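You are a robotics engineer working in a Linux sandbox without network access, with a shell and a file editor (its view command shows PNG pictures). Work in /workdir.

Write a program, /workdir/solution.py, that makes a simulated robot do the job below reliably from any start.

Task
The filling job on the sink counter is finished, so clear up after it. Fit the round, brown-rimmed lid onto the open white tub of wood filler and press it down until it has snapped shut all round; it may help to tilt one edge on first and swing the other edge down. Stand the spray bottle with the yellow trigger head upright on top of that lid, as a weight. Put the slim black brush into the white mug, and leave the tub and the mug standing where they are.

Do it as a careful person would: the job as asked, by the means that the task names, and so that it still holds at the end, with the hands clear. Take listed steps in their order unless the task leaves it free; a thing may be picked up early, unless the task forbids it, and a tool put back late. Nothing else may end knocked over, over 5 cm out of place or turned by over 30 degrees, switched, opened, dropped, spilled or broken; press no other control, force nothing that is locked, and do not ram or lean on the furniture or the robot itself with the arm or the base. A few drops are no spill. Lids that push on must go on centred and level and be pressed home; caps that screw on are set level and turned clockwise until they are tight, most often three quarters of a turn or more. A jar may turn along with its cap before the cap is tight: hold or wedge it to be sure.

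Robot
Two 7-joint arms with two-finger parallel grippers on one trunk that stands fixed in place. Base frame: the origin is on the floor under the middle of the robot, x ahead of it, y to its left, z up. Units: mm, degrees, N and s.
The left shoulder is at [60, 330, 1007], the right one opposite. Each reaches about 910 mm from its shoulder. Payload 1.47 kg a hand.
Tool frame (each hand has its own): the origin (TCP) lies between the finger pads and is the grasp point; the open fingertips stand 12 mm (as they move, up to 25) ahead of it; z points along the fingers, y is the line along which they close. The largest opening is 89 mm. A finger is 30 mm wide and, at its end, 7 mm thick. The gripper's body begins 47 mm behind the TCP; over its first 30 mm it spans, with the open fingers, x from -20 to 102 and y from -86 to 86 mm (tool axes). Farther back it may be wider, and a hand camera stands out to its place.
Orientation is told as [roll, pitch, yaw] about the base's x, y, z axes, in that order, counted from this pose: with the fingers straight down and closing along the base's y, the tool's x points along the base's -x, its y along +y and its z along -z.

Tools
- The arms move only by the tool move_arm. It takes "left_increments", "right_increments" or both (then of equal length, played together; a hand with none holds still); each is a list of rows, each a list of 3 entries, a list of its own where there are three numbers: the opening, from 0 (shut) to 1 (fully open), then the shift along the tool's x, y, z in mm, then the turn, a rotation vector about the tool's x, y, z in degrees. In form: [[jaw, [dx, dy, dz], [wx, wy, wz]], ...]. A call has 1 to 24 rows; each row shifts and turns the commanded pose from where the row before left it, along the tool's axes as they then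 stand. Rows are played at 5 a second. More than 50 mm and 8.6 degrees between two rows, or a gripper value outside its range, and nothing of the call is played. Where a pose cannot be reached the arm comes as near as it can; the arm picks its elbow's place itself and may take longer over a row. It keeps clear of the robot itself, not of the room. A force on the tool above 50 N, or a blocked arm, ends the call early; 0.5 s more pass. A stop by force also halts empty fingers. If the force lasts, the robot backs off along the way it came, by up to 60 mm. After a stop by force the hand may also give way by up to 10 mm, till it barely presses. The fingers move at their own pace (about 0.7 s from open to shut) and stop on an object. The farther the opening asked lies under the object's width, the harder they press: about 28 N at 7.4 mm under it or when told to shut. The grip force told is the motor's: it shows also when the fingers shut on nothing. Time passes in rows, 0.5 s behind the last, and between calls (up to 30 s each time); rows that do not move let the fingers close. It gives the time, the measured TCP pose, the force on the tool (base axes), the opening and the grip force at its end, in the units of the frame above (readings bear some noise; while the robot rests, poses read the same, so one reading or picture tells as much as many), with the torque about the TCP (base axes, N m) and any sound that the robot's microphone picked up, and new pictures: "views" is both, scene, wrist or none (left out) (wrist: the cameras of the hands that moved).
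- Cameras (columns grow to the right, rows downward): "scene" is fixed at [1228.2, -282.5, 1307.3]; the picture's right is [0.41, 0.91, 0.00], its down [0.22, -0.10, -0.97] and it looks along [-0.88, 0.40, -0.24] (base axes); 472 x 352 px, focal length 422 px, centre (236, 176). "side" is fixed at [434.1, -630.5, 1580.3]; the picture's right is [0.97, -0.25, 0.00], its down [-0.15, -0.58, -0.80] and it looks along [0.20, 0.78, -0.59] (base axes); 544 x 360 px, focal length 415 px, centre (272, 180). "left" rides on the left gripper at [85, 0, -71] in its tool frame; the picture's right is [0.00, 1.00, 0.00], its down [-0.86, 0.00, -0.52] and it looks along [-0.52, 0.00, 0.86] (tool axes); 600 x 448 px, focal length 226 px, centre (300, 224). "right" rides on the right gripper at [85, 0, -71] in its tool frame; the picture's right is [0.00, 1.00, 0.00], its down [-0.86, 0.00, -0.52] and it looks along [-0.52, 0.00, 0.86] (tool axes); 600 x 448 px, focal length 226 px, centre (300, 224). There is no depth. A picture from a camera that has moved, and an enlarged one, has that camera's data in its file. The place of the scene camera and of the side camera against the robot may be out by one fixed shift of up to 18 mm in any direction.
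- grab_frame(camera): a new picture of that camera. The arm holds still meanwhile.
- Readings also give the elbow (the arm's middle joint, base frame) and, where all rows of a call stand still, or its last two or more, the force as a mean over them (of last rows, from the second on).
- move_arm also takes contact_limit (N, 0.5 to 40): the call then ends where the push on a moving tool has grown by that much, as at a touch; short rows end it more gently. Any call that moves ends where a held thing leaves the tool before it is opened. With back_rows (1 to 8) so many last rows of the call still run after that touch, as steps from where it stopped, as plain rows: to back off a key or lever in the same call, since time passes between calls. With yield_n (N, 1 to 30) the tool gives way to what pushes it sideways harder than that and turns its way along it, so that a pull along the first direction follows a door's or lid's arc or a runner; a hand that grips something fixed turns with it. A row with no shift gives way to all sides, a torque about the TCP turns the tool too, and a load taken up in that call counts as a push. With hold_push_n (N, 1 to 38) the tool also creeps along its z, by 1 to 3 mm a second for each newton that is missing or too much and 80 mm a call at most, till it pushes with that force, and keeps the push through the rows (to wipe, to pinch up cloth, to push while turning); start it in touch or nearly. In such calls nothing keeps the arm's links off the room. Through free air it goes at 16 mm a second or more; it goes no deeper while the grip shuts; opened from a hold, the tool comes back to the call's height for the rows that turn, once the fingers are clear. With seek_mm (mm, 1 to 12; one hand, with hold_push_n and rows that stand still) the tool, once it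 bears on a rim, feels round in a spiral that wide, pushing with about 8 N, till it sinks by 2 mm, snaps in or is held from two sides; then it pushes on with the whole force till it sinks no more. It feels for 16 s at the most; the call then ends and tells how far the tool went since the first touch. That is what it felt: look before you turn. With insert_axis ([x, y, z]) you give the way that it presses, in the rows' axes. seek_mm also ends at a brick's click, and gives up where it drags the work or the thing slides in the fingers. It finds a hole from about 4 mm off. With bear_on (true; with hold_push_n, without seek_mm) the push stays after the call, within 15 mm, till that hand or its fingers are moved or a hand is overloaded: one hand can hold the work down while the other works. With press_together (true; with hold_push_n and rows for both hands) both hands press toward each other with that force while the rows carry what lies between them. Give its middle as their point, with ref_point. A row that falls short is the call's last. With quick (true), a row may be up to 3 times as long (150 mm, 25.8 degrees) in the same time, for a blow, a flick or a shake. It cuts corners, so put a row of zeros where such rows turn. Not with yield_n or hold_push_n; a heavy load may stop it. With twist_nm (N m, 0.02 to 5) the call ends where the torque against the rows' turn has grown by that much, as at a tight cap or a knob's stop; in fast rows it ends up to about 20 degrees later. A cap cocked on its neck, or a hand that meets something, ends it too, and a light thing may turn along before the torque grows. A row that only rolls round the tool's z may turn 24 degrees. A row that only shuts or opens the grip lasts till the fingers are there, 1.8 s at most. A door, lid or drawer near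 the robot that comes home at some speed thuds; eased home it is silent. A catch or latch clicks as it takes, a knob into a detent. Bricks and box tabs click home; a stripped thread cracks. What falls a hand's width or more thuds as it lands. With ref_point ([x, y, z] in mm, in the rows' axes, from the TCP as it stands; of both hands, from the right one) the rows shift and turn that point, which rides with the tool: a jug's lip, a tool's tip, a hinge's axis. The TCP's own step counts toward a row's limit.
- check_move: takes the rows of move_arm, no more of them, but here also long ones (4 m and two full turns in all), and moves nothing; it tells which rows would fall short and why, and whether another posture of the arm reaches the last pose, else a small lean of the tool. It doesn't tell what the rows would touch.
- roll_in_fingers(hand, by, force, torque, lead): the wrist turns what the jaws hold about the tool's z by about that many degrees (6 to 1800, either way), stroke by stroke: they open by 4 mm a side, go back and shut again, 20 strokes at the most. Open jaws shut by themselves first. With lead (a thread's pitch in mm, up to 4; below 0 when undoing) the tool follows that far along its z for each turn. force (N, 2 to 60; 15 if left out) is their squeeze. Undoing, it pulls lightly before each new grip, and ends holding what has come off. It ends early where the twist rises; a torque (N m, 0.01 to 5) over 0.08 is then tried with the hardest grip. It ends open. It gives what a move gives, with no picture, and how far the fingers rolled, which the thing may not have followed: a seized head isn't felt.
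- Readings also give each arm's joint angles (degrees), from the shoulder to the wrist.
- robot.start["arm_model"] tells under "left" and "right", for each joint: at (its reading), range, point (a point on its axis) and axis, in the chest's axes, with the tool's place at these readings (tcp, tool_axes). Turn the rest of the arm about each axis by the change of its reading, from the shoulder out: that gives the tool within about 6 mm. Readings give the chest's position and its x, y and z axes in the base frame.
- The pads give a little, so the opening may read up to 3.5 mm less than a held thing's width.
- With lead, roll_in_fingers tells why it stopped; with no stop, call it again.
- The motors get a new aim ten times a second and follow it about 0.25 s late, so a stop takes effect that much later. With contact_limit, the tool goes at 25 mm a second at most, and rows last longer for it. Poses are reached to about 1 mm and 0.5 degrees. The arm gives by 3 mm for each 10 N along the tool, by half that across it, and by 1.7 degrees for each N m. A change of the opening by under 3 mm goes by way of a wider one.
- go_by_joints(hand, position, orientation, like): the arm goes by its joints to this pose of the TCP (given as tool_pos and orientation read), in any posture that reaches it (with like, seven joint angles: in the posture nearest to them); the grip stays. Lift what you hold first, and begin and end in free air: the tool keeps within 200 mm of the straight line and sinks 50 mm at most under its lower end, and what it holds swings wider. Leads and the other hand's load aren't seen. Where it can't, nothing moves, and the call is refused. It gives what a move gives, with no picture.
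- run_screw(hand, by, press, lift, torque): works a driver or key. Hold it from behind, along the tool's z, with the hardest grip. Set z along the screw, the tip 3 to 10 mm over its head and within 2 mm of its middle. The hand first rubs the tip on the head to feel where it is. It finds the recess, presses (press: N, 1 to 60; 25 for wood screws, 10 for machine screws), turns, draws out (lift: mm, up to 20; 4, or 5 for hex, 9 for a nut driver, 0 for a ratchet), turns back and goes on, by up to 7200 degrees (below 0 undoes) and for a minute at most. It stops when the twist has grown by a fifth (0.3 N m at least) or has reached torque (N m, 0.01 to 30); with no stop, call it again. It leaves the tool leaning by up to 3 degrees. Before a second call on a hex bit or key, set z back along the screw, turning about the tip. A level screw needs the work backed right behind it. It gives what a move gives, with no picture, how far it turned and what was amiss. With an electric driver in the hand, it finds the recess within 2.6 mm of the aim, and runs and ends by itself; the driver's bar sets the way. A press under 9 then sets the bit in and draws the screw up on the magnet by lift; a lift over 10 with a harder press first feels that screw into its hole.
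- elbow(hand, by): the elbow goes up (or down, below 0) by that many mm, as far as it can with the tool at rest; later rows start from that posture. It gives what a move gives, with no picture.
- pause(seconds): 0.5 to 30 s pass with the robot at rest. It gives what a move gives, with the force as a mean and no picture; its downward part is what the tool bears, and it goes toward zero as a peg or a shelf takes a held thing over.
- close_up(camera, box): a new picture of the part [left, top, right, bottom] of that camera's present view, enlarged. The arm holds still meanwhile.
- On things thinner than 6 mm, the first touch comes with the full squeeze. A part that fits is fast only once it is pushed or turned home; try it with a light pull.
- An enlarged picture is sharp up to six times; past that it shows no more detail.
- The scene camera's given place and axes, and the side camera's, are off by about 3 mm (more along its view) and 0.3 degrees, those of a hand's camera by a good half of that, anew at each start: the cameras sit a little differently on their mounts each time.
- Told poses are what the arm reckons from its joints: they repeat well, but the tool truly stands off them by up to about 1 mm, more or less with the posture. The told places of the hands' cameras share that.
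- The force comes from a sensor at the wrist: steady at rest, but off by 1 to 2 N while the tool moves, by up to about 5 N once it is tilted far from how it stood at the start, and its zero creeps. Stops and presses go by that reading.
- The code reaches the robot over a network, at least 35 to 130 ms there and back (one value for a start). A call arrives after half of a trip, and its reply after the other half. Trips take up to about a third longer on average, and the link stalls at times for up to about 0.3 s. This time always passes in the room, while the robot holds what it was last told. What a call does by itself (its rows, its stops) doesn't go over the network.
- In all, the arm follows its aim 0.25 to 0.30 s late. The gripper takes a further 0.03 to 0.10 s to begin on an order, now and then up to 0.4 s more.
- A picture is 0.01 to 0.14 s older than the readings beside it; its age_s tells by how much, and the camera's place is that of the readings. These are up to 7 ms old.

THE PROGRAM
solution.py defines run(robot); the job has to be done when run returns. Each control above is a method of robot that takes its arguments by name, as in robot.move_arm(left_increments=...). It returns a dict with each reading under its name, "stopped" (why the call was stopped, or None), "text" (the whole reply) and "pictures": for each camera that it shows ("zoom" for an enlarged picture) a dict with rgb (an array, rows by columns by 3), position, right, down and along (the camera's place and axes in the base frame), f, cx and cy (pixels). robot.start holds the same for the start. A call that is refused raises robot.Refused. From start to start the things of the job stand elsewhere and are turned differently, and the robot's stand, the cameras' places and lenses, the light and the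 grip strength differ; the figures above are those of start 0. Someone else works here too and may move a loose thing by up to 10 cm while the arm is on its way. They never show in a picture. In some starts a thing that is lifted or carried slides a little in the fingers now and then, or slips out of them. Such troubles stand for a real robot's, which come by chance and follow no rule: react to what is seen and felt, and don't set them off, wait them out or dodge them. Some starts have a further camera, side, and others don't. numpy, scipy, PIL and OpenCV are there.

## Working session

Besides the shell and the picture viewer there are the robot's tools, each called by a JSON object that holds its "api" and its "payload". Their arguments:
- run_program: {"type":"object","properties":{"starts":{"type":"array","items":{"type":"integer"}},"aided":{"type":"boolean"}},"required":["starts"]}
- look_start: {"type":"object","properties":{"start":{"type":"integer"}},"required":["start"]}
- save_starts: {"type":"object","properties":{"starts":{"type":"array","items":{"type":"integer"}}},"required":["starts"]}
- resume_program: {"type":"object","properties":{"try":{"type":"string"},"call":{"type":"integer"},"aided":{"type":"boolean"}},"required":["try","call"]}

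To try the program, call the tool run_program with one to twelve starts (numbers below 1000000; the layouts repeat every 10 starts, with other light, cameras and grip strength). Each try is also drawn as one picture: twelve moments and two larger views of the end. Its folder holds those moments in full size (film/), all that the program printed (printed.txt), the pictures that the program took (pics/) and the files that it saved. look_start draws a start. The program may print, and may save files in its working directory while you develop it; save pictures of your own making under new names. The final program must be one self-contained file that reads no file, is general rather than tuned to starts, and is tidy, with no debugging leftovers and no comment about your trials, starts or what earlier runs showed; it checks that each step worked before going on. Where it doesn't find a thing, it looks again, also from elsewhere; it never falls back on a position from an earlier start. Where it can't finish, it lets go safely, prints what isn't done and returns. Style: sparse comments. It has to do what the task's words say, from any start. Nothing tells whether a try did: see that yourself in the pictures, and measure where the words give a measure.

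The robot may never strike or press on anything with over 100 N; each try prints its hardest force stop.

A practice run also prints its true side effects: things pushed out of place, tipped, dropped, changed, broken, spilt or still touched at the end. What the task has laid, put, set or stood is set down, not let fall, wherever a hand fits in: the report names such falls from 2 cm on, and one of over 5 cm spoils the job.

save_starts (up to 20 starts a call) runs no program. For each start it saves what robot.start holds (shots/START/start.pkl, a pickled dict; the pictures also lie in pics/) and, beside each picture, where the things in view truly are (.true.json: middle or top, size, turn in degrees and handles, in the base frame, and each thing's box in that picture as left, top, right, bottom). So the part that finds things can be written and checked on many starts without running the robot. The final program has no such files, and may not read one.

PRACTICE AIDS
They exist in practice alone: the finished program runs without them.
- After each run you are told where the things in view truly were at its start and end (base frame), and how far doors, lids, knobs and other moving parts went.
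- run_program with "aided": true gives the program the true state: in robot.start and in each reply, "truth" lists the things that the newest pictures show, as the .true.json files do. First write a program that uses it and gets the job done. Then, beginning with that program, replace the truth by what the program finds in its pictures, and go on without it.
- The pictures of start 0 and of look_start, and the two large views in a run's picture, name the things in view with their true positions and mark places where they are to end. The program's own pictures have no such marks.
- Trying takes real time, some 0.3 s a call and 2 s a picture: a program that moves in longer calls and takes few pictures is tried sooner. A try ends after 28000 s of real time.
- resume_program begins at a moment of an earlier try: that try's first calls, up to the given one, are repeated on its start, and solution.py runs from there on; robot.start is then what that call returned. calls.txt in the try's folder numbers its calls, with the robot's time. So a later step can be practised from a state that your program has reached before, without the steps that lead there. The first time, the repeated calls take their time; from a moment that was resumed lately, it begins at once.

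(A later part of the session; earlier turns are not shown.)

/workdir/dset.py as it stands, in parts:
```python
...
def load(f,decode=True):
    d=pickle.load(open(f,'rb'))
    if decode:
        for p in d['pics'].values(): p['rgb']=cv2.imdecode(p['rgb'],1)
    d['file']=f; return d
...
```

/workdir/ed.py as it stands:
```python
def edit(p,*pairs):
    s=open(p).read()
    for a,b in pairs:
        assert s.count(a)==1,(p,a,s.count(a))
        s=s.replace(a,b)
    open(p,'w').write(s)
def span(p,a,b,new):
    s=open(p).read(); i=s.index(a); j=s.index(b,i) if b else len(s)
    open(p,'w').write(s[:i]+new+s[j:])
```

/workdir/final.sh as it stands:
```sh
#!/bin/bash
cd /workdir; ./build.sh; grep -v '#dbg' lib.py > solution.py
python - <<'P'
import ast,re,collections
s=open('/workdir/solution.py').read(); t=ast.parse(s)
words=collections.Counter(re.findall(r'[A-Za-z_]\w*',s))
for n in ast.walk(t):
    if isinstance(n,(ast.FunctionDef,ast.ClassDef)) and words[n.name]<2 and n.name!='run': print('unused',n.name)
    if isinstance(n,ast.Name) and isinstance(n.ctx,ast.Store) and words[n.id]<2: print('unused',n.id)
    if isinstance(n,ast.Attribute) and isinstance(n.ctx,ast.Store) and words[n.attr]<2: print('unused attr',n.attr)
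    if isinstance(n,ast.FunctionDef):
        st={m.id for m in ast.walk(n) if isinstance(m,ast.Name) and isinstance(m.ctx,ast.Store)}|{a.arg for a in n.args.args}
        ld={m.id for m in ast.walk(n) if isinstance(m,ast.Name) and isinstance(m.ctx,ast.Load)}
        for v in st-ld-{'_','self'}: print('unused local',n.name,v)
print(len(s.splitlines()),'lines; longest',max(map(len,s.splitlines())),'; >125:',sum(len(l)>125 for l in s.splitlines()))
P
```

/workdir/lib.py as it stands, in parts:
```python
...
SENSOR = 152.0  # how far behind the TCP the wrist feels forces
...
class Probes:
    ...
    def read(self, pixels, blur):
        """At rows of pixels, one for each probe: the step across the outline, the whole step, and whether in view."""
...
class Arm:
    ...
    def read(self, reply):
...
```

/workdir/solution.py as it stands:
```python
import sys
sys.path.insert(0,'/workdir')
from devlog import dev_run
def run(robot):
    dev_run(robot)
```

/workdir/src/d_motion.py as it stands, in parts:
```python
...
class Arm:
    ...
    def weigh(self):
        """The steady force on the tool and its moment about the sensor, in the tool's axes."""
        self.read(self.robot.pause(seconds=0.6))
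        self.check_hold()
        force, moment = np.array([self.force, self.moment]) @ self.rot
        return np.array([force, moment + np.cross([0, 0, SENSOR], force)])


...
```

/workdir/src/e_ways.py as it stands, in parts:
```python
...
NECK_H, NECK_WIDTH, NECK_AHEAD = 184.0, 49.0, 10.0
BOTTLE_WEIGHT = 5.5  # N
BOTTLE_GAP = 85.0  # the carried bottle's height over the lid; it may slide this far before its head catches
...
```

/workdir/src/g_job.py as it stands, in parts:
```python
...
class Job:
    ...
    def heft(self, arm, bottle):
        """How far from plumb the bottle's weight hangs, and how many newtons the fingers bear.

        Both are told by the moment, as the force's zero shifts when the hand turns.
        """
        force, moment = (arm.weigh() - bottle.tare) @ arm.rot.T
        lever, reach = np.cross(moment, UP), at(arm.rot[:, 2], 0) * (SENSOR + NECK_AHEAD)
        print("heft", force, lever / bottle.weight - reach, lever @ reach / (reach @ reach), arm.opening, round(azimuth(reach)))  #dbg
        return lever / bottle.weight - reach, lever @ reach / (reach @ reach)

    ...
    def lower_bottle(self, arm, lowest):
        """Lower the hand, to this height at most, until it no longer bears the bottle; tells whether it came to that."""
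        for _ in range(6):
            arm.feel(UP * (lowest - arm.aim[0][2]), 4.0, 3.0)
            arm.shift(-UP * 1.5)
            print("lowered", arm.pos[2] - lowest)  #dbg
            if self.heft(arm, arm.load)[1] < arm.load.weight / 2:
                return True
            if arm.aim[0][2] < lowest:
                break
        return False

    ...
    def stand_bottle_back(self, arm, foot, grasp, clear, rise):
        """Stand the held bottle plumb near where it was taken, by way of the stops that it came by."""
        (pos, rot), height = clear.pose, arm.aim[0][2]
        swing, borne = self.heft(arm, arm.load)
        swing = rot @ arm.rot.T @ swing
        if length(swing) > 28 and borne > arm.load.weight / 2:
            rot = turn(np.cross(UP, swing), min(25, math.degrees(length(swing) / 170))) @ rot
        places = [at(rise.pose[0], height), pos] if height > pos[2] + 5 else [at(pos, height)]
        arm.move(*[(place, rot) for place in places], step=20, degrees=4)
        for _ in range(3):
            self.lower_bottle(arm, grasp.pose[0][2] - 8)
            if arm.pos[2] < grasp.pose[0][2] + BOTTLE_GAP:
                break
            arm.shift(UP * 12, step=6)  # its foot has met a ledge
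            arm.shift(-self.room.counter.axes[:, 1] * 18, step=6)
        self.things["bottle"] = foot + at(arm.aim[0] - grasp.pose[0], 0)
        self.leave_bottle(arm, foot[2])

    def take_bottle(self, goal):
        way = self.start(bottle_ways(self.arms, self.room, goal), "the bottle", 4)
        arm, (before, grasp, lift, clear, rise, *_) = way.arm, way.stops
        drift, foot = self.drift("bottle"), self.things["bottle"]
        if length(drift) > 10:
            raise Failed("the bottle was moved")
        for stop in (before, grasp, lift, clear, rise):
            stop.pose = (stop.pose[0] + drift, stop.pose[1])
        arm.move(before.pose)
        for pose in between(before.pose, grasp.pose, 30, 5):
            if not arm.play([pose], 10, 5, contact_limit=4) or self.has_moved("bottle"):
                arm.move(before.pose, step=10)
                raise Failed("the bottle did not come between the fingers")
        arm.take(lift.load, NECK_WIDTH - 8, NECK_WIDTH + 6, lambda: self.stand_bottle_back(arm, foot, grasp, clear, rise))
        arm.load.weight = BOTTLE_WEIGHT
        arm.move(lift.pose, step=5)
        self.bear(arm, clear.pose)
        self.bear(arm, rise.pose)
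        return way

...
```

```bash
cd /workdir && cat src/d_motion.py
```

```text
# ---------------------------------------------------------------- motion

class Stop:
    """A pose on a way, with the opening, the load and the things it may touch on the way to it."""

    def __init__(self, pos, rot, opening, touch=(), load=None):
        self.pose, self.opening, self.touch, self.load = (pos, rot), opening, tuple(touch), load


class Load:
    """A held thing, as points in the tool frame."""

    def __init__(self, name, points, pose):
        self.name, self.points = name, (points - pose[0]) @ pose[1]


class Way:
    """One way to do a step: its stops, a cost, and whatever the step wants to keep with it."""

    elbow_out = False  # whether the elbow should leave the middle to the other arm

    def __init__(self, arm, stops, cost=0.0, **notes):
        self.arm, self.stops, self.cost, self.posture = arm, stops, cost, None
        self.__dict__.update(notes)


class Arm:
    def __init__(self, robot, room, hand):
        self.robot, self.room, self.hand = robot, room, hand
        self.chain = Chain(robot.start, hand)
        self.other = self.load = self.held_width = None
        self.random = np.random.default_rng(0)
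        self.read(robot.start)
        self.aim, self.asked = (self.pos, self.rot), min(self.opening, MAX_OPENING)

    def read(self, reply):
        self.reply = reply
        for sound in re.findall(r"\b(snap|pop)\b", reply["text"].partition("heard:")[2].partition("\n")[0]):
            self.room.sound = sound
        self.pos = np.array(reply[self.hand + "_tool_pos"], float)
        self.rot = Rotation.from_euler("xyz", reply[self.hand + "_orientation"], degrees=True).as_matrix() @ TOOL_DOWN
        self.force = np.array(reply[self.hand + "_ft_force"], float)
        self.moment = np.array(reply[self.hand + "_moment"], float) * 1000
        self.opening = reply[self.hand + "_opening"]
        self.posture = np.radians(reply[self.hand + "_joint angles"])
        return reply

    # Clearance

    def bulk(self):
        """Balls that cover this arm, its hand and its load as they stand."""
        centres = self.chain.balls(self.posture[None])[0][0]
        housing = centres[:2] + self.chain.forward(self.posture[None])[3][0, 1] * 60
        extra = np.array([[0, 0, -115], [0, 0, -65], [0, 0, 0], [92, 0, -78]])
        radii = [50, 45, 70, 60 + 0.35 * self.opening, 28 + 0.4 * self.opening, 32]
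        if self.load:
            extra = np.vstack([extra, self.load.points[::3]])
            radii += [20] * len(self.load.points[::3])
        return np.vstack([centres, housing, self.pos + extra @ self.rot.T]), np.concatenate([Chain.RADII, radii])

    def solids(self):
        """Convex sets of points that cover the arm and its hand."""
        ball = unit(box_points((-1, -1, -1), (1, 1, 1), 1))
        balls = [centre + ball * radius for centre, radius in zip(self.chain.balls(self.posture[None])[0][0], Chain.RADII)]
        links = [np.vstack(balls[i:i + 2]) for i in (0, 1, 2, 3, 4, 5, 6, 8, 9)]
        return links + [self.pos + part @ self.rot.T for part in hand_solids(self.opening)]

    def other_distance(self, points):
        centres, radii = self.other.bulk()
        flat = points.reshape(-1, 3)
        squares = (flat ** 2).sum(1)[:, None] - 2 * flat @ centres.T + (centres ** 2).sum(1)
        return (np.sqrt(np.maximum(squares, 0)) - radii).min(1).reshape(points.shape[:-1]) - 10

    def hand_clearance(self, pos, rot, opening, touch=(), load=None):
        held = (load.name,) if load else ()
        body, fingers = hand_points(round(opening))
        parts = [(body, held), (fingers, touch + held)] + ([(load.points, touch + held)] if load else [])
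        least = np.full(len(pos), np.inf)
        for points, skip in parts:
            placed = pos[:, None] + points @ rot.transpose(0, 2, 1)
            least = np.minimum(least, self.room.distance(placed, skip).min(1))
            least = np.minimum(least, self.other_distance(placed[:, ::3]).min(1))
        return least

    def link_clearance(self, q, load=None):
        centres, tcp, tool = self.chain.balls(q)
        outer, radii = centres[:, 3:], Chain.RADII[3:]
        skip = (load.name,) if load else ()
        least = (np.minimum(self.room.distance(outer, skip), self.other_distance(outer)) - radii).min(1)
        hand = tcp[:, None] + np.array([[0, 0, -250], [0, 0, -100], [0, 0, -10], [92, 0, -78]]) @ tool.transpose(0, 2, 1)
        gaps = np.linalg.norm(hand[:, :, None] - centres[:, None, :4], axis=3) - Chain.RADII[:4]
        least = np.minimum(least, (gaps - np.array([60, 70, 50, 35])[:, None]).min((1, 2)))
        fold = np.linalg.norm(hand[:, 1:, None] - centres[:, None, 4:6], axis=3) - Chain.RADII[4:6]
        return np.minimum(least, (fold - np.array([62, 50, 35])[:, None]).min((1, 2)))

    def clearance(self, q):
        """Room around the whole arm as it is now equipped, in these postures."""
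        tcp, tool = self.chain.forward(q)[:2]
        return np.minimum(self.link_clearance(q, self.load) + 15,
                          self.hand_clearance(tcp, tool, max(self.asked, self.opening), (), self.load))

    # Planning

    def trace(self, stops):
        """The poses along the stops, and the hand's least clearance on them."""
        poses, least = [], np.inf
        for before, stop in zip([None] + stops, stops):
            part = between(before.pose, stop.pose, 30, 10) if before else [stop.pose]
            pos, rot = (np.array(column) for column in zip(*part))
            least = min(least, self.hand_clearance(pos, rot, stop.opening, stop.touch, stop.load).min())
            poses += part
        return poses, least

    def rate(self, ways, from_here):
        """Give each way its best first posture and a worth; -inf where the arm cannot follow it."""
        seeds = self.posture[None] if from_here else np.vstack([self.posture, self.chain.seeds(self.random, 11)])
        owner = np.repeat(np.arange(len(ways)), len(seeds))
        longest = max(len(way.poses) for way in ways)
        padded = [way.poses + way.poses[-1:] * (longest - len(way.poses)) for way in ways]
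        pos = np.array([[pose[0] for pose in poses] for poses in padded])
        rot = np.array([[pose[1] for pose in poses] for poses in padded])
        q, fine = self.chain.solve(np.tile(seeds, (len(ways), 1)), pos[owner, 0], rot[owner, 0], 30)
        first, room, slack = q, np.full(len(q), 40.0), np.full(len(q), 25.0)
        held = next((stop.load for stop in ways[0].stops if stop.load), None)
        for i in range(longest):
            q, first, owner, room, slack = (a[fine] for a in (q, first, owner, room, slack))
            if not len(q):
                break
            before = q
            q, fine = self.chain.solve(q, pos[owner, i], rot[owner, i], 5)
            room, slack = np.minimum(room, self.link_clearance(q, held)), np.minimum(slack, self.chain.slack(q))
            fine &= (room > 0) & (slack > 2) & (np.abs(q - before).max(1) < 0.6)
        for way in ways:
            way.worth = -np.inf
        for i in np.nonzero(fine[:len(q)])[0]:
            way = ways[owner[i]]
            worth = way.merit + 0.5 * room[i] + 0.8 * slack[i] - 1.5 * length(first[i] - self.posture)
            if way.elbow_out:
                worth -= 0.08 * max(0, abs(self.chain.shoulder[1]) + 60 - abs(self.chain.forward(first[i:i + 1])[2][0, 3, 1]))
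            if worth > way.worth:
                way.worth, way.posture = worth, first[i]

    def route(self, goal):
        """Postures to pass on a free way to the goal, or None."""
        start = self.posture
        near = np.minimum(self.clearance(np.array([start, goal])) - 3, 30)

        def free(path):
            q = np.vstack([np.linspace(a, b, math.ceil(np.abs(b - a).max() / 0.06) + 1) for a, b in zip(path, path[1:])])
            need = np.minimum(near[0] + 40 * np.abs(q - start).max(1), near[1] + 40 * np.abs(q - goal).max(1))
            need = np.minimum(need, 30)
            return all((self.clearance(q[part]) >= need[part]).all() for part in (slice(None, None, 6), slice(None)))

        def backed(q):
            tcp, tool = self.chain.forward(np.tile(q, (24, 1)))[:2]
            shift = self.random.uniform(0, 1, (24, 3)) * [160, 220, 150]
            home = unit(at(self.chain.shoulder - tcp[0], 0))
            tcp = tcp - tool[:, :, 2] * shift[:, :1] + UP * shift[:, 1:2] + home * shift[:, 2:]
            moved, fine = self.chain.solve(np.tile(q, (24, 1)), tcp, tool, 12)
            return [p for p in moved[fine] if free([q, p])] + [q]

        if free([start, goal]):
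            return [goal]
        outs, ins = backed(start), backed(goal)
        for spread in (0.0, 0.3, 0.6, 1.0):
            paths = []
            for _ in range(60):
                a, b = outs[self.random.integers(len(outs))], ins[self.random.integers(len(ins))]
                via = np.clip((a + b) / 2 + self.random.normal(0, spread, 7), self.chain.low + 0.1, self.chain.high - 0.1)
                paths.append([start, a, via, b, goal] if spread else [start, a, b, goal])
            for path in sorted(paths, key=lambda path: np.linalg.norm(np.diff(path, axis=0), axis=1).sum()):
                if free(path):
                    return path[1:]
        return None

    # Acting

    def hops(self, path):
        """Postures along the path, so close that the robot goes straight between them; it does not if a link sinks far."""
        for a, b in zip([self.posture] + path, path):
            tcp, _, joints, _ = self.chain.forward(np.linspace(a, b, 13))
            sinking = np.minimum(np.diff(tcp[:, 2]), 0)[:, None] - np.diff(joints[:, 3:, 2], axis=0)
            yield from np.linspace(a, b, math.ceil(max(np.abs(b - a).max() / 0.9, 12 * sinking.max() / 48)) + 1)[1:]

    def hop(self, posture):
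        """Go straight to a posture nearby; tells whether the links have come where they should."""
        tcp, tool = self.chain.forward(np.linspace(self.posture, posture, 8)[1:])[:2]
        try:
            reply = self.read(self.robot.go_by_joints(hand=self.hand, position=tcp[-1].tolist(),
                                                      orientation=orientation(tool[-1]), like=np.degrees(posture).tolist()))
        except self.robot.Refused:
            self.move(*zip(tcp, tool))  # rows may come nearer to the other arm
        else:
            self.aim = (tcp[-1], tool[-1])
            self.check_hold()
            if reply["stopped"] or length(self.pos - tcp[-1]) > 5:
                self.aim = (self.pos, self.rot)
                raise Failed(f"the {self.hand} arm was stopped on its way")
        return np.ptp(self.chain.balls(np.array([self.posture, posture]))[0], axis=0).max() < 40

    def travel(self, goal, pose):
        """Go to the pose in the posture goal, planning anew if the arm strays; tells whether a free way leads there."""
        path = self.route(goal)
        if not path:
            return False
        for attempt in itertools.count():
            kept = all(self.hop(posture) for posture in self.hops(path))
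            if kept or length(self.pos - pose[0]) < 5 and np.abs(self.posture - goal).max() < 0.7:
                break
            path = attempt < 2 and self.route(goal)
            if not path:
                raise Failed(f"the {self.hand} arm strays from its way")
        if length(self.aim[0] - pose[0]) > 0.7 or angle_between(self.aim[1], pose[1]) > 0.3:
            self.move(pose)
        return True

    def play(self, poses, step, degrees, **options):
        """Send the hand along the poses; tells whether it went all the way."""
        way = []
        for pose in poses:
            way += between(way[-1] if way else self.aim, pose, step, degrees)
        for i in range(0, len(way), 24):
            part = [self.aim] + way[i:i + 24]
            rows = [[self.asked / MAX_OPENING, (a[1].T @ (b[0] - a[0])).tolist(),
                     Rotation.from_matrix(a[1].T @ b[1]).as_rotvec(degrees=True).tolist()] for a, b in zip(part, part[1:])]
            reply = self.read(self.robot.move_arm(**{self.hand + "_increments": rows}, **options))
            self.check_hold()
            if reply["stopped"] or "out of reach" in reply["text"] or length(self.pos - part[-1][0]) > 40:
                self.aim = (self.pos, self.rot)
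                return False
            self.aim = part[-1]
        return True

    def move(self, *poses, step=30, degrees=7):
        if not self.play(poses, step, degrees):
            raise Failed(f"the {self.hand} hand did not get there ({self.reply['stopped'] or 'out of reach'})")

    def shift(self, by, step=30):
        self.move((self.aim[0] + by, self.aim[1]), step=step)

    def feel(self, by, limit=2.0, step=1.5):
        """Shift until something is met; tells whether it was."""
        start, rot = self.aim
        if self.play([(start + by, rot)], step, 5, contact_limit=limit):
            return False
        if not self.reply["stopped"]:
            raise Failed(f"the {self.hand} hand is at the end of its reach")
        self.aim = (start + unit(by) * (unit(by) @ (self.pos - start)), rot)
        return True

    def grip(self, opening):
        self.asked = float(opening)
        self.play([self.aim], 1, 1)
        return self.opening

    def take(self, load, least, most, put_back):
        """Shut the fingers on a thing of about this width; put_back() is to undo that after a mishap."""
        before, tare = self.asked, self.weigh()
        if not least < self.grip(0) < most:
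            self.grip(before)
            self.shift(-self.aim[1][:, 2] * 45, step=10)
            raise Failed(f"the fingers did not close on the {load.name}")
        load.put_back, load.tare = put_back, tare
        self.load, self.held_width = load, self.opening

    def check_hold(self):
        if self.load and self.opening < self.held_width * 0.4:
            name, self.load, self.aim = self.load.name, None, (self.pos, self.rot)
            self.play([(self.pos + UP * 25 - self.rot[:, 2] * 25, self.rot)], 12, 5)
            raise Failed(f"the {name} slipped out of the fingers")

    def release(self, opening):
        self.load = None
        self.grip(opening)

    def weigh(self):
        """The steady force on the tool and its moment about the sensor, in the tool's axes."""
        self.read(self.robot.pause(seconds=0.6))
        self.check_hold()
        force, moment = np.array([self.force, self.moment]) @ self.rot
        return np.array([force, moment + np.cross([0, 0, SENSOR], force)])


def best_ways(ways, need=6.0, from_here=False, enough=6):
    """The ways that are free and within reach, best first; the poorer ones are left out once there are enough."""
    for way in ways:
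        way.poses, clearance = way.arm.trace(way.stops)
        cost = way.cost + way.arm.room.variety * way.arm.random.random()
        way.merit = min(clearance, 25) * 1.5 - cost if clearance >= need else -np.inf
    ways = sorted((way for way in ways if way.merit > -np.inf), key=lambda way: -way.merit)
    good = []
    for i in range(0, len(ways), 60):
        for arm in {way.arm.hand: way.arm for way in ways[i:i + 60]}.values():
            arm.rate([way for way in ways[i:i + 60] if way.arm is arm], from_here)
        good += [way for way in ways[i:i + 60] if way.worth > -np.inf]
        if len(good) >= enough and max(way.worth for way in good) > ways[i:i + 60][-1].merit + 28:
            break
    return sorted(good, key=lambda way: -way.worth)


def begin(ways, what, need=6.0, least=-np.inf):
    """Take the best way that can be got to, and go to its first stop."""
    for way in [way for way in best_ways(ways, need)[:8] if way.worth > least]:
        arm, first = way.arm, way.stops[0]
        if not arm.load and first.opening < arm.asked - 1:
            arm.grip(first.opening)
        if arm.travel(way.posture, first.pose):
            if not arm.load and first.opening > arm.asked + 1:
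                arm.grip(first.opening)
            return way
    raise Failed(f"no free way to {what}")
```

```bash
cd /workdir && cp -r src src_bak9 && python - <<'P'
from ed import edit
edit('src/e_ways.py',("BOTTLE_WEIGHT = 5.5  # N","BOTTLE_WEIGHT = 5.8  # N"))
edit('src/g_job.py',
 ('        print("heft", force, lever / bottle.weight - reach,','        print("heft", force, lever / BOTTLE_WEIGHT - reach,'),
 ("        return lever / bottle.weight - reach, lever @ reach / (reach @ reach)","        return lever / BOTTLE_WEIGHT - reach, lever @ reach / (reach @ reach)"),
 ("self.heft(arm, arm.load)[1] < arm.load.weight / 2","self.heft(arm, arm.load)[1] < BOTTLE_WEIGHT / 2"),
 ("borne > arm.load.weight / 2","borne > BOTTLE_WEIGHT / 2"),
 ("        arm.load.weight = BOTTLE_WEIGHT\n",""),
)
P
./final.sh; grep -n "force, moment = (arm.weigh" -B6 -A4 solution.py; python -c "import ast;ast.parse(open('/workdir/solution.py').read())"; grep -n "import\|open(" solution.py
```

```text
unused local heft force
2055 lines; longest 134 ; >125: 17
1798-
1799-    def heft(self, arm, bottle):
1800-        """How far from plumb the bottle's weight hangs, and how many newtons the fingers bear.
1801-
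1802-        Both are told by the moment, as the force's zero shifts when the hand turns.
1803-        """
1804:        force, moment = (arm.weigh() - bottle.tare) @ arm.rot.T
1805-        lever, reach = np.cross(moment, UP), at(arm.rot[:, 2], 0) * (SENSOR + NECK_AHEAD)
1806-        return lever / BOTTLE_WEIGHT - reach, lever @ reach / (reach @ reach)
1807-
1808-    def bear(self, arm, pose):
2:import functools
3:import itertools
4:import math
5:import re
7:import cv2
8:import numpy as np
9:from scipy import ndimage, optimize
10:from scipy.spatial.transform import Rotation
```

```bash
cd /workdir && grep -n "weigh()\|\.tare\|tare" src/*.py devlog.py
```

```text
src/d_motion.py:260:        before, tare = self.asked, self.weigh()
src/d_motion.py:265:        load.put_back, load.tare = put_back, tare
src/g_job.py:300:        force, moment = (arm.weigh() - bottle.tare) @ arm.rot.T
```

```bash
cd /workdir && python - <<'P'
from ed import edit
edit('src/d_motion.py',
 ('"""The steady force on the tool and its moment about the sensor, in the tool\'s axes."""','"""The steady moment about the sensor, in the tool\'s axes."""'),
 ("        return np.array([force, moment + np.cross([0, 0, SENSOR], force)])","        return moment + np.cross([0, 0, SENSOR], force)"))
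edit('src/g_job.py',
 ("        force, moment = (arm.weigh() - bottle.tare) @ arm.rot.T\n","        moment = arm.rot @ (arm.weigh() - bottle.tare)\n"),
 ('print("heft", force, lever','print("heft", lever'))
P
./final.sh; cp solution.py final_091.py
```

```text
2055 lines; longest 134 ; >125: 17
```

{"api": "run_program", "payload": {"starts": [210,211,212,213,214,215,216,217,218,219]}}

```text
start 210: the program ran to its end; ended at 446 s after 410 calls; force stops 0; side effects: none; picture: runs/091_start210/film.png
truly, at the start (base frame, mm): wood filler tub middle [685.0, -109.0, 990.0], turned 164.0 degrees; spray bottle of green cleaner middle [662.0, 207.0, 1064.0], turned -45.0 degrees; lid middle [581.0, -213.0, 950.0], turned -45.0 degrees; black detail brush middle [638.0, 60.0, 949.0], turned -123.0 degrees; enamel mug middle [768.0, 24.0, 985.0], turned -45.0 degrees; spray trigger middle [642.0, 228.0, 1196.0], turned to -0.0 degrees (shut 0.0, open 18.0); spray head middle [657.0, 213.0, 1100.0], turned -45.0 degrees
truly, at the end (base frame, mm): wood filler tub middle [685.0, -108.0, 990.0], turned 163.0 degrees; spray bottle of green cleaner middle [685.0, -107.0, 1157.0], turned -39.0 degrees; lid middle [685.0, -108.0, 1033.0], turned -44.0 degrees; black detail brush middle [772.0, 22.0, 1001.0], turned -42.0 degrees; enamel mug middle [767.0, 25.0, 985.0], turned -45.0 degrees; spray trigger middle [662.0, -90.0, 1289.0], turned to -0.0 degrees (shut 0.0, open 18.0); spray head middle [679.0, -102.0, 1193.0], turned -36.0 degrees
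truly, parts that move: spray trigger turns from 0 (shut) to 18 (open) degrees: -0 at the start, -0 to -0 on the way, -0 at the end; swing spout turns from -35 (shut) to 70 (open) degrees: 0 at the start, 0 to 0 on the way, 0 at the end; hot tap turns from 0 (shut) to 85 (open) degrees: 0 at the start, 0 to 0 on the way, 0 at the end; cold tap turns from 0 (shut) to 85 (open) degrees: 0 at the start, 0 to 0 on the way, 0 at the end
the bottle has slid in the fingers
Done: shutting the tub.
Done: standing the bottle on the lid.
Done: putting the brush into the mug.

start 211: the program ran to its end; ended at 412 s after 362 calls; force stops 0; side effects: none; picture: runs/091_start211/film.png
truly, at the start (base frame, mm): wood filler tub middle [685.0, -175.0, 990.0], turned -144.0 degrees; spray bottle of green cleaner middle [617.0, 182.0, 1064.0], turned -45.0 degrees; lid middle [535.0, -238.0, 950.0], turned -45.0 degrees; black detail brush middle [571.0, -26.0, 949.0], turned 65.0 degrees; enamel mug middle [723.0, -1.0, 985.0], turned -45.0 degrees; spray trigger middle [597.0, 202.0, 1196.0], turned to -0.0 degrees (shut 0.0, open 18.0); spray head middle [612.0, 187.0, 1100.0], turned -45.0 degrees
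truly, at the end (base frame, mm): wood filler tub middle [683.0, -174.0, 990.0], turned -143.0 degrees; spray bottle of green cleaner middle [683.0, -172.0, 1157.0], turned -49.0 degrees; lid middle [683.0, -174.0, 1033.0], turned -46.0 degrees; black detail brush middle [740.0, 17.0, 1012.0], turned 179.0 degrees; enamel mug middle [722.0, -1.0, 985.0], turned -45.0 degrees; spray trigger middle [664.0, -150.0, 1289.0], turned to -0.0 degrees (shut 0.0, open 18.0); spray head middle [678.0, -166.0, 1193.0], turned -49.0 degrees
truly, parts that move: spray trigger turns from 0 (shut) to 18 (open) degrees: -0 at the start, -0 to -0 on the way, -0 at the end; swing spout turns from -35 (shut) to 70 (open) degrees: 0 at the start, 0 to 0 on the way, 0 at the end; hot tap turns from 0 (shut) to 85 (open) degrees: 0 at the start, 0 to 0 on the way, 0 at the end; cold tap turns from 0 (shut) to 85 (open) degrees: 0 at the start, 0 to 0 on the way, 0 at the end
Done: shutting the tub.
Done: standing the bottle on the lid.
Done: putting the brush into the mug.

start 212: the program ran to its end; ended at 382 s after 344 calls; force stops 0; side effects: none; picture: runs/091_start212/film.png
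truly, at the start (base frame, mm): wood filler tub middle [664.0, -128.0, 990.0], turned 20.0 degrees; spray bottle of green cleaner middle [611.0, 188.0, 1064.0], turned -45.0 degrees; lid middle [529.0, -232.0, 950.0], turned -45.0 degrees; black detail brush middle [567.0, 45.0, 949.0], turned 87.0 degrees; enamel mug middle [716.0, 5.0, 985.0], turned -45.0 degrees; spray trigger middle [590.0, 209.0, 1196.0], turned to -0.0 degrees (shut 0.0, open 18.0); spray head middle [606.0, 194.0, 1100.0], turned -45.0 degrees
truly, at the end (base frame, mm): wood filler tub middle [664.0, -126.0, 990.0], turned 21.0 degrees; spray bottle of green cleaner middle [666.0, -128.0, 1157.0], turned -50.0 degrees; lid middle [664.0, -126.0, 1033.0], turned -46.0 degrees; black detail brush middle [714.0, -11.0, 1013.0], turned 89.0 degrees; enamel mug middle [716.0, 6.0, 985.0], turned -45.0 degrees; spray trigger middle [648.0, -106.0, 1289.0], turned to -0.0 degrees (shut 0.0, open 18.0); spray head middle [661.0, -122.0, 1193.0], turned -50.0 degrees
truly, parts that move: spray trigger turns from 0 (shut) to 18 (open) degrees: -0 at the start, -0 to -0 on the way, -0 at the end; swing spout turns from -35 (shut) to 70 (open) degrees: 0 at the start, 0 to 0 on the way, 0 at the end; hot tap turns from 0 (shut) to 85 (open) degrees: 0 at the start, 0 to 0 on the way, 0 at the end; cold tap turns from 0 (shut) to 85 (open) degrees: 0 at the start, 0 to 0 on the way, 0 at the end
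Done: shutting the tub.
Done: standing the bottle on the lid.
Done: putting the brush into the mug.

start 213: the program ran to its end; ended at 362 s after 330 calls; force stops 0; side effects: none; picture: runs/091_start213/film.png
truly, at the start (base frame, mm): wood filler tub middle [624.0, -172.0, 990.0], turned 120.0 degrees; spray bottle of green cleaner middle [572.0, 175.0, 1064.0], turned -45.0 degrees; lid middle [490.0, -245.0, 950.0], turned -45.0 degrees; black detail brush middle [549.0, 35.0, 949.0], turned -92.0 degrees; enamel mug middle [740.0, -36.0, 985.0], turned 87.0 degrees; spray trigger middle [552.0, 195.0, 1196.0], turned to -0.0 degrees (shut 0.0, open 18.0); spray head middle [567.0, 180.0, 1100.0], turned -45.0 degrees
truly, at the end (base frame, mm): wood filler tub middle [624.0, -170.0, 990.0], turned 120.0 degrees; spray bottle of green cleaner middle [624.0, -169.0, 1157.0], turned -52.0 degrees; lid middle [624.0, -170.0, 1033.0], turned -42.0 degrees; black detail brush middle [769.0, -51.0, 1015.0], turned -175.0 degrees; enamel mug middle [740.0, -36.0, 985.0], turned 87.0 degrees; spray trigger middle [606.0, -146.0, 1289.0], turned to -0.0 degrees (shut 0.0, open 18.0); spray head middle [620.0, -163.0, 1193.0], turned -52.0 degrees
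truly, parts that move: spray trigger turns from 0 (shut) to 18 (open) degrees: -0 at the start, -0 to -0 on the way, -0 at the end; swing spout turns from -35 (shut) to 70 (open) degrees: 0 at the start, 0 to 0 on the way, 0 at the end; hot tap turns from 0 (shut) to 85 (open) degrees: 0 at the start, 0 to 0 on the way, 0 at the end; cold tap turns from 0 (shut) to 85 (open) degrees: 0 at the start, 0 to 0 on the way, 0 at the end
Done: shutting the tub.
Done: standing the bottle on the lid.
Done: putting the brush into the mug.

start 214: the program ran to its end; ended at 415 s after 389 calls; force stops 0; side effects: none; picture: runs/091_start214/film.png
truly, at the start (base frame, mm): wood filler tub middle [420.0, -569.0, 990.0], turned -90.0 degrees; spray bottle of green cleaner middle [615.0, -320.0, 1064.0], turned -90.0 degrees; lid middle [260.0, -559.0, 950.0], turned -90.0 degrees; black detail brush middle [438.0, -374.0, 949.0], turned 101.0 degrees; enamel mug middle [560.0, -524.0, 985.0], turned -90.0 degrees; spray trigger middle [615.0, -291.0, 1196.0], turned to -0.0 degrees (shut 0.0, open 18.0); spray head middle [615.0, -313.0, 1100.0], turned -90.0 degrees
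truly, at the end (base frame, mm): wood filler tub middle [421.0, -569.0, 990.0], turned -90.0 degrees; spray bottle of green cleaner middle [430.0, -569.0, 1157.0], turned -102.0 degrees; lid middle [421.0, -569.0, 1033.0], turned -115.0 degrees; black detail brush middle [566.0, -538.0, 1012.0], turned 87.0 degrees; enamel mug middle [560.0, -524.0, 985.0], turned -90.0 degrees; spray trigger middle [436.0, -541.0, 1289.0], turned to -0.0 degrees (shut 0.0, open 18.0); spray head middle [432.0, -561.0, 1193.0], turned -102.0 degrees
truly, parts that move: spray trigger turns from 0 (shut) to 18 (open) degrees: -0 at the start, -0 to -0 on the way, -0 at the end; swing spout turns from -35 (shut) to 70 (open) degrees: 0 at the start, 0 to 0 on the way, 0 at the end; hot tap turns from 0 (shut) to 85 (open) degrees: 0 at the start, 0 to 0 on the way, 0 at the end; cold tap turns from 0 (shut) to 85 (open) degrees: 0 at the start, 0 to 0 on the way, 0 at the end
the brush slipped out of the fingers
Done: shutting the tub.
Done: standing the bottle on the lid.
Done: putting the brush into the mug.

start 215: the program ran to its end; ended at 383 s after 346 calls; force stops 0; side effects: none; picture: runs/091_start215/film.png
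truly, at the start (base frame, mm): wood filler tub middle [662.0, -139.0, 990.0], turned -45.0 degrees; spray bottle of green cleaner middle [624.0, 175.0, 1064.0], turned -45.0 degrees; lid middle [542.0, -245.0, 950.0], turned -45.0 degrees; black detail brush middle [548.0, 50.0, 949.0], turned -175.0 degrees; enamel mug middle [768.0, -23.0, 985.0], turned 89.0 degrees; spray trigger middle [604.0, 195.0, 1196.0], turned to -0.0 degrees (shut 0.0, open 18.0); spray head middle [619.0, 180.0, 1100.0], turned -45.0 degrees
truly, at the end (base frame, mm): wood filler tub middle [661.0, -138.0, 990.0], turned -45.0 degrees; spray bottle of green cleaner middle [660.0, -139.0, 1157.0], turned -87.0 degrees; lid middle [661.0, -138.0, 1033.0], turned -46.0 degrees; black detail brush middle [783.0, -45.0, 1004.0], turned 143.0 degrees; enamel mug middle [768.0, -23.0, 985.0], turned 89.0 degrees; spray head middle [660.0, -132.0, 1193.0], turned -87.0 degrees; spray trigger middle [659.0, -110.0, 1289.0], turned to -0.0 degrees (shut 0.0, open 18.0)
truly, parts that move: spray trigger turns from 0 (shut) to 18 (open) degrees: -0 at the start, -0 to -0 on the way, -0 at the end; swing spout turns from -35 (shut) to 70 (open) degrees: 0 at the start, 0 to 0 on the way, 0 at the end; hot tap turns from 0 (shut) to 85 (open) degrees: 0 at the start, 0 to 0 on the way, 0 at the end; cold tap turns from 0 (shut) to 85 (open) degrees: 0 at the start, 0 to 0 on the way, 0 at the end
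Done: shutting the tub.
Done: standing the bottle on the lid.
Done: putting the brush into the mug.

start 216: the program ran to its end; ended at 554 s after 487 calls; force stops 0; side effects: none; picture: runs/091_start216/film.png
truly, at the start (base frame, mm): wood filler tub middle [654.0, -139.0, 990.0], turned -31.0 degrees; spray bottle of green cleaner middle [630.0, 169.0, 1064.0], turned -45.0 degrees; lid middle [546.0, -249.0, 950.0], turned -45.0 degrees; black detail brush middle [584.0, -13.0, 949.0], turned 62.0 degrees; enamel mug middle [771.0, -32.0, 985.0], turned 100.0 degrees; spray trigger middle [610.0, 189.0, 1196.0], turned to -0.0 degrees (shut 0.0, open 18.0); spray head middle [625.0, 174.0, 1100.0], turned -45.0 degrees
truly, at the end (base frame, mm): wood filler tub middle [655.0, -129.0, 990.0], turned -32.0 degrees; spray bottle of green cleaner middle [654.0, -128.0, 1157.0], turned -49.0 degrees; lid middle [655.0, -129.0, 1033.0], turned -47.0 degrees; black detail brush middle [748.0, -31.0, 1013.0], turned -3.0 degrees; enamel mug middle [772.0, -32.0, 985.0], turned 100.0 degrees; spray trigger middle [635.0, -106.0, 1289.0], turned to -0.0 degrees (shut 0.0, open 18.0); spray head middle [649.0, -122.0, 1193.0], turned -49.0 degrees
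truly, parts that move: spray trigger turns from 0 (shut) to 18 (open) degrees: -0 at the start, -0 to -0 on the way, -0 at the end; swing spout turns from -35 (shut) to 70 (open) degrees: 0 at the start, 0 to 0 on the way, 0 at the end; hot tap turns from 0 (shut) to 85 (open) degrees: 0 at the start, 0 to 0 on the way, 0 at the end; cold tap turns from 0 (shut) to 85 (open) degrees: 0 at the start, 0 to 0 on the way, 0 at the end
the brush did not come between the fingers
the brush slipped out of the fingers
Done: shutting the tub.
Done: standing the bottle on the lid.
Done: putting the brush into the mug.

start 217: the program ran to its end; ended at 408 s after 353 calls; force stops 0; side effects: none; picture: runs/091_start217/film.png
truly, at the start (base frame, mm): wood filler tub middle [714.0, -143.0, 990.0], turned 45.0 degrees; spray bottle of green cleaner middle [695.0, 175.0, 1064.0], turned -45.0 degrees; lid middle [613.0, -245.0, 950.0], turned -45.0 degrees; black detail brush middle [658.0, -60.0, 949.0], turned 51.0 degrees; enamel mug middle [774.0, 28.0, 985.0], turned -42.0 degrees; spray trigger middle [675.0, 195.0, 1196.0], turned to -0.0 degrees (shut 0.0, open 18.0); spray head middle [690.0, 180.0, 1100.0], turned -45.0 degrees
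truly, at the end (base frame, mm): wood filler tub middle [715.0, -141.0, 990.0], turned 44.0 degrees; spray bottle of green cleaner middle [716.0, -138.0, 1157.0], turned -43.0 degrees; lid middle [715.0, -141.0, 1033.0], turned -47.0 degrees; black detail brush middle [737.0, 34.0, 1013.0], turned 22.0 degrees; enamel mug middle [777.0, 29.0, 985.0], turned -42.0 degrees; spray trigger middle [694.0, -119.0, 1289.0], turned to -0.0 degrees (shut 0.0, open 18.0); spray head middle [710.0, -133.0, 1193.0], turned -43.0 degrees
truly, parts that move: spray trigger turns from 0 (shut) to 18 (open) degrees: -0 at the start, -0 to -0 on the way, -0 at the end; swing spout turns from -35 (shut) to 70 (open) degrees: 0 at the start, 0 to 0 on the way, 0 at the end; hot tap turns from 0 (shut) to 85 (open) degrees: 0 at the start, 0 to 0 on the way, 0 at the end; cold tap turns from 0 (shut) to 85 (open) degrees: 0 at the start, 0 to 0 on the way, 0 at the end
Done: shutting the tub.
Done: standing the bottle on the lid.
Done: putting the brush into the mug.

start 218: the program ran to its end; ended at 385 s after 379 calls; force stops 0; side effects: none; picture: runs/091_start218/film.png
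truly, at the start (base frame, mm): wood filler tub middle [628.0, -175.0, 990.0], turned -45.0 degrees; spray bottle of green cleaner middle [590.0, 138.0, 1064.0], turned -45.0 degrees; lid middle [508.0, -281.0, 950.0], turned -45.0 degrees; black detail brush middle [563.0, -109.0, 949.0], turned 43.0 degrees; enamel mug middle [695.0, -44.0, 985.0], turned -45.0 degrees; spray head middle [585.0, 143.0, 1100.0], turned -45.0 degrees; spray trigger middle [570.0, 159.0, 1196.0], turned to -0.0 degrees (shut 0.0, open 18.0)
truly, at the end (base frame, mm): wood filler tub middle [629.0, -174.0, 990.0], turned -45.0 degrees; spray bottle of green cleaner middle [630.0, -173.0, 1157.0], turned -52.0 degrees; lid middle [629.0, -174.0, 1033.0], turned -44.0 degrees; black detail brush middle [669.0, -29.0, 1004.0], turned 6.0 degrees; enamel mug middle [697.0, -44.0, 985.0], turned -45.0 degrees; spray trigger middle [612.0, -150.0, 1289.0], turned to -0.0 degrees (shut 0.0, open 18.0); spray head middle [625.0, -167.0, 1193.0], turned -52.0 degrees
truly, parts that move: spray trigger turns from 0 (shut) to 18 (open) degrees: -0 at the start, -0 to -0 on the way, -0 at the end; swing spout turns from -35 (shut) to 70 (open) degrees: 0 at the start, 0 to 0 on the way, 0 at the end; hot tap turns from 0 (shut) to 85 (open) degrees: 0 at the start, 0 to 0 on the way, 0 at the end; cold tap turns from 0 (shut) to 85 (open) degrees: 0 at the start, 0 to 0 on the way, 0 at the end
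the brush did not come between the fingers
Done: shutting the tub.
Done: standing the bottle on the lid.
Done: putting the brush into the mug.

start 219: the program ran to its end; ended at 422 s after 394 calls; force stops 0; side effects: none; picture: runs/091_start219/film.png
truly, at the start (base frame, mm): wood filler tub middle [625.0, -143.0, 990.0], turned 166.0 degrees; spray bottle of green cleaner middle [578.0, 181.0, 1064.0], turned -45.0 degrees; lid middle [496.0, -240.0, 950.0], turned -45.0 degrees; black detail brush middle [570.0, 19.0, 949.0], turned 65.0 degrees; enamel mug middle [728.0, 4.0, 985.0], turned 118.0 degrees; spray trigger middle [557.0, 201.0, 1196.0], turned to -0.0 degrees (shut 0.0, open 18.0); spray head middle [572.0, 186.0, 1100.0], turned -45.0 degrees
truly, at the end (base frame, mm): wood filler tub middle [626.0, -144.0, 990.0], turned 166.0 degrees; spray bottle of green cleaner middle [627.0, -144.0, 1157.0], turned -46.0 degrees; lid middle [626.0, -144.0, 1033.0], turned -44.0 degrees; black detail brush middle [731.0, 16.0, 1003.0], turned 77.0 degrees; enamel mug middle [723.0, 10.0, 985.0], turned 119.0 degrees; spray trigger middle [607.0, -123.0, 1289.0], turned to -0.0 degrees (shut 0.0, open 18.0); spray head middle [622.0, -138.0, 1193.0], turned -46.0 degrees
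truly, parts that move: spray trigger turns from 0 (shut) to 18 (open) degrees: -0 at the start, -0 to -0 on the way, -0 at the end; swing spout turns from -35 (shut) to 70 (open) degrees: 0 at the start, 0 to 0 on the way, 0 at the end; hot tap turns from 0 (shut) to 85 (open) degrees: 0 at the start, 0 to 0 on the way, 0 at the end; cold tap turns from 0 (shut) to 85 (open) degrees: 0 at the start, 0 to 0 on the way, 0 at the end
the brush did not come between the fingers
Done: shutting the tub.
Done: standing the bottle on the lid.
Done: putting the brush into the mug.
```

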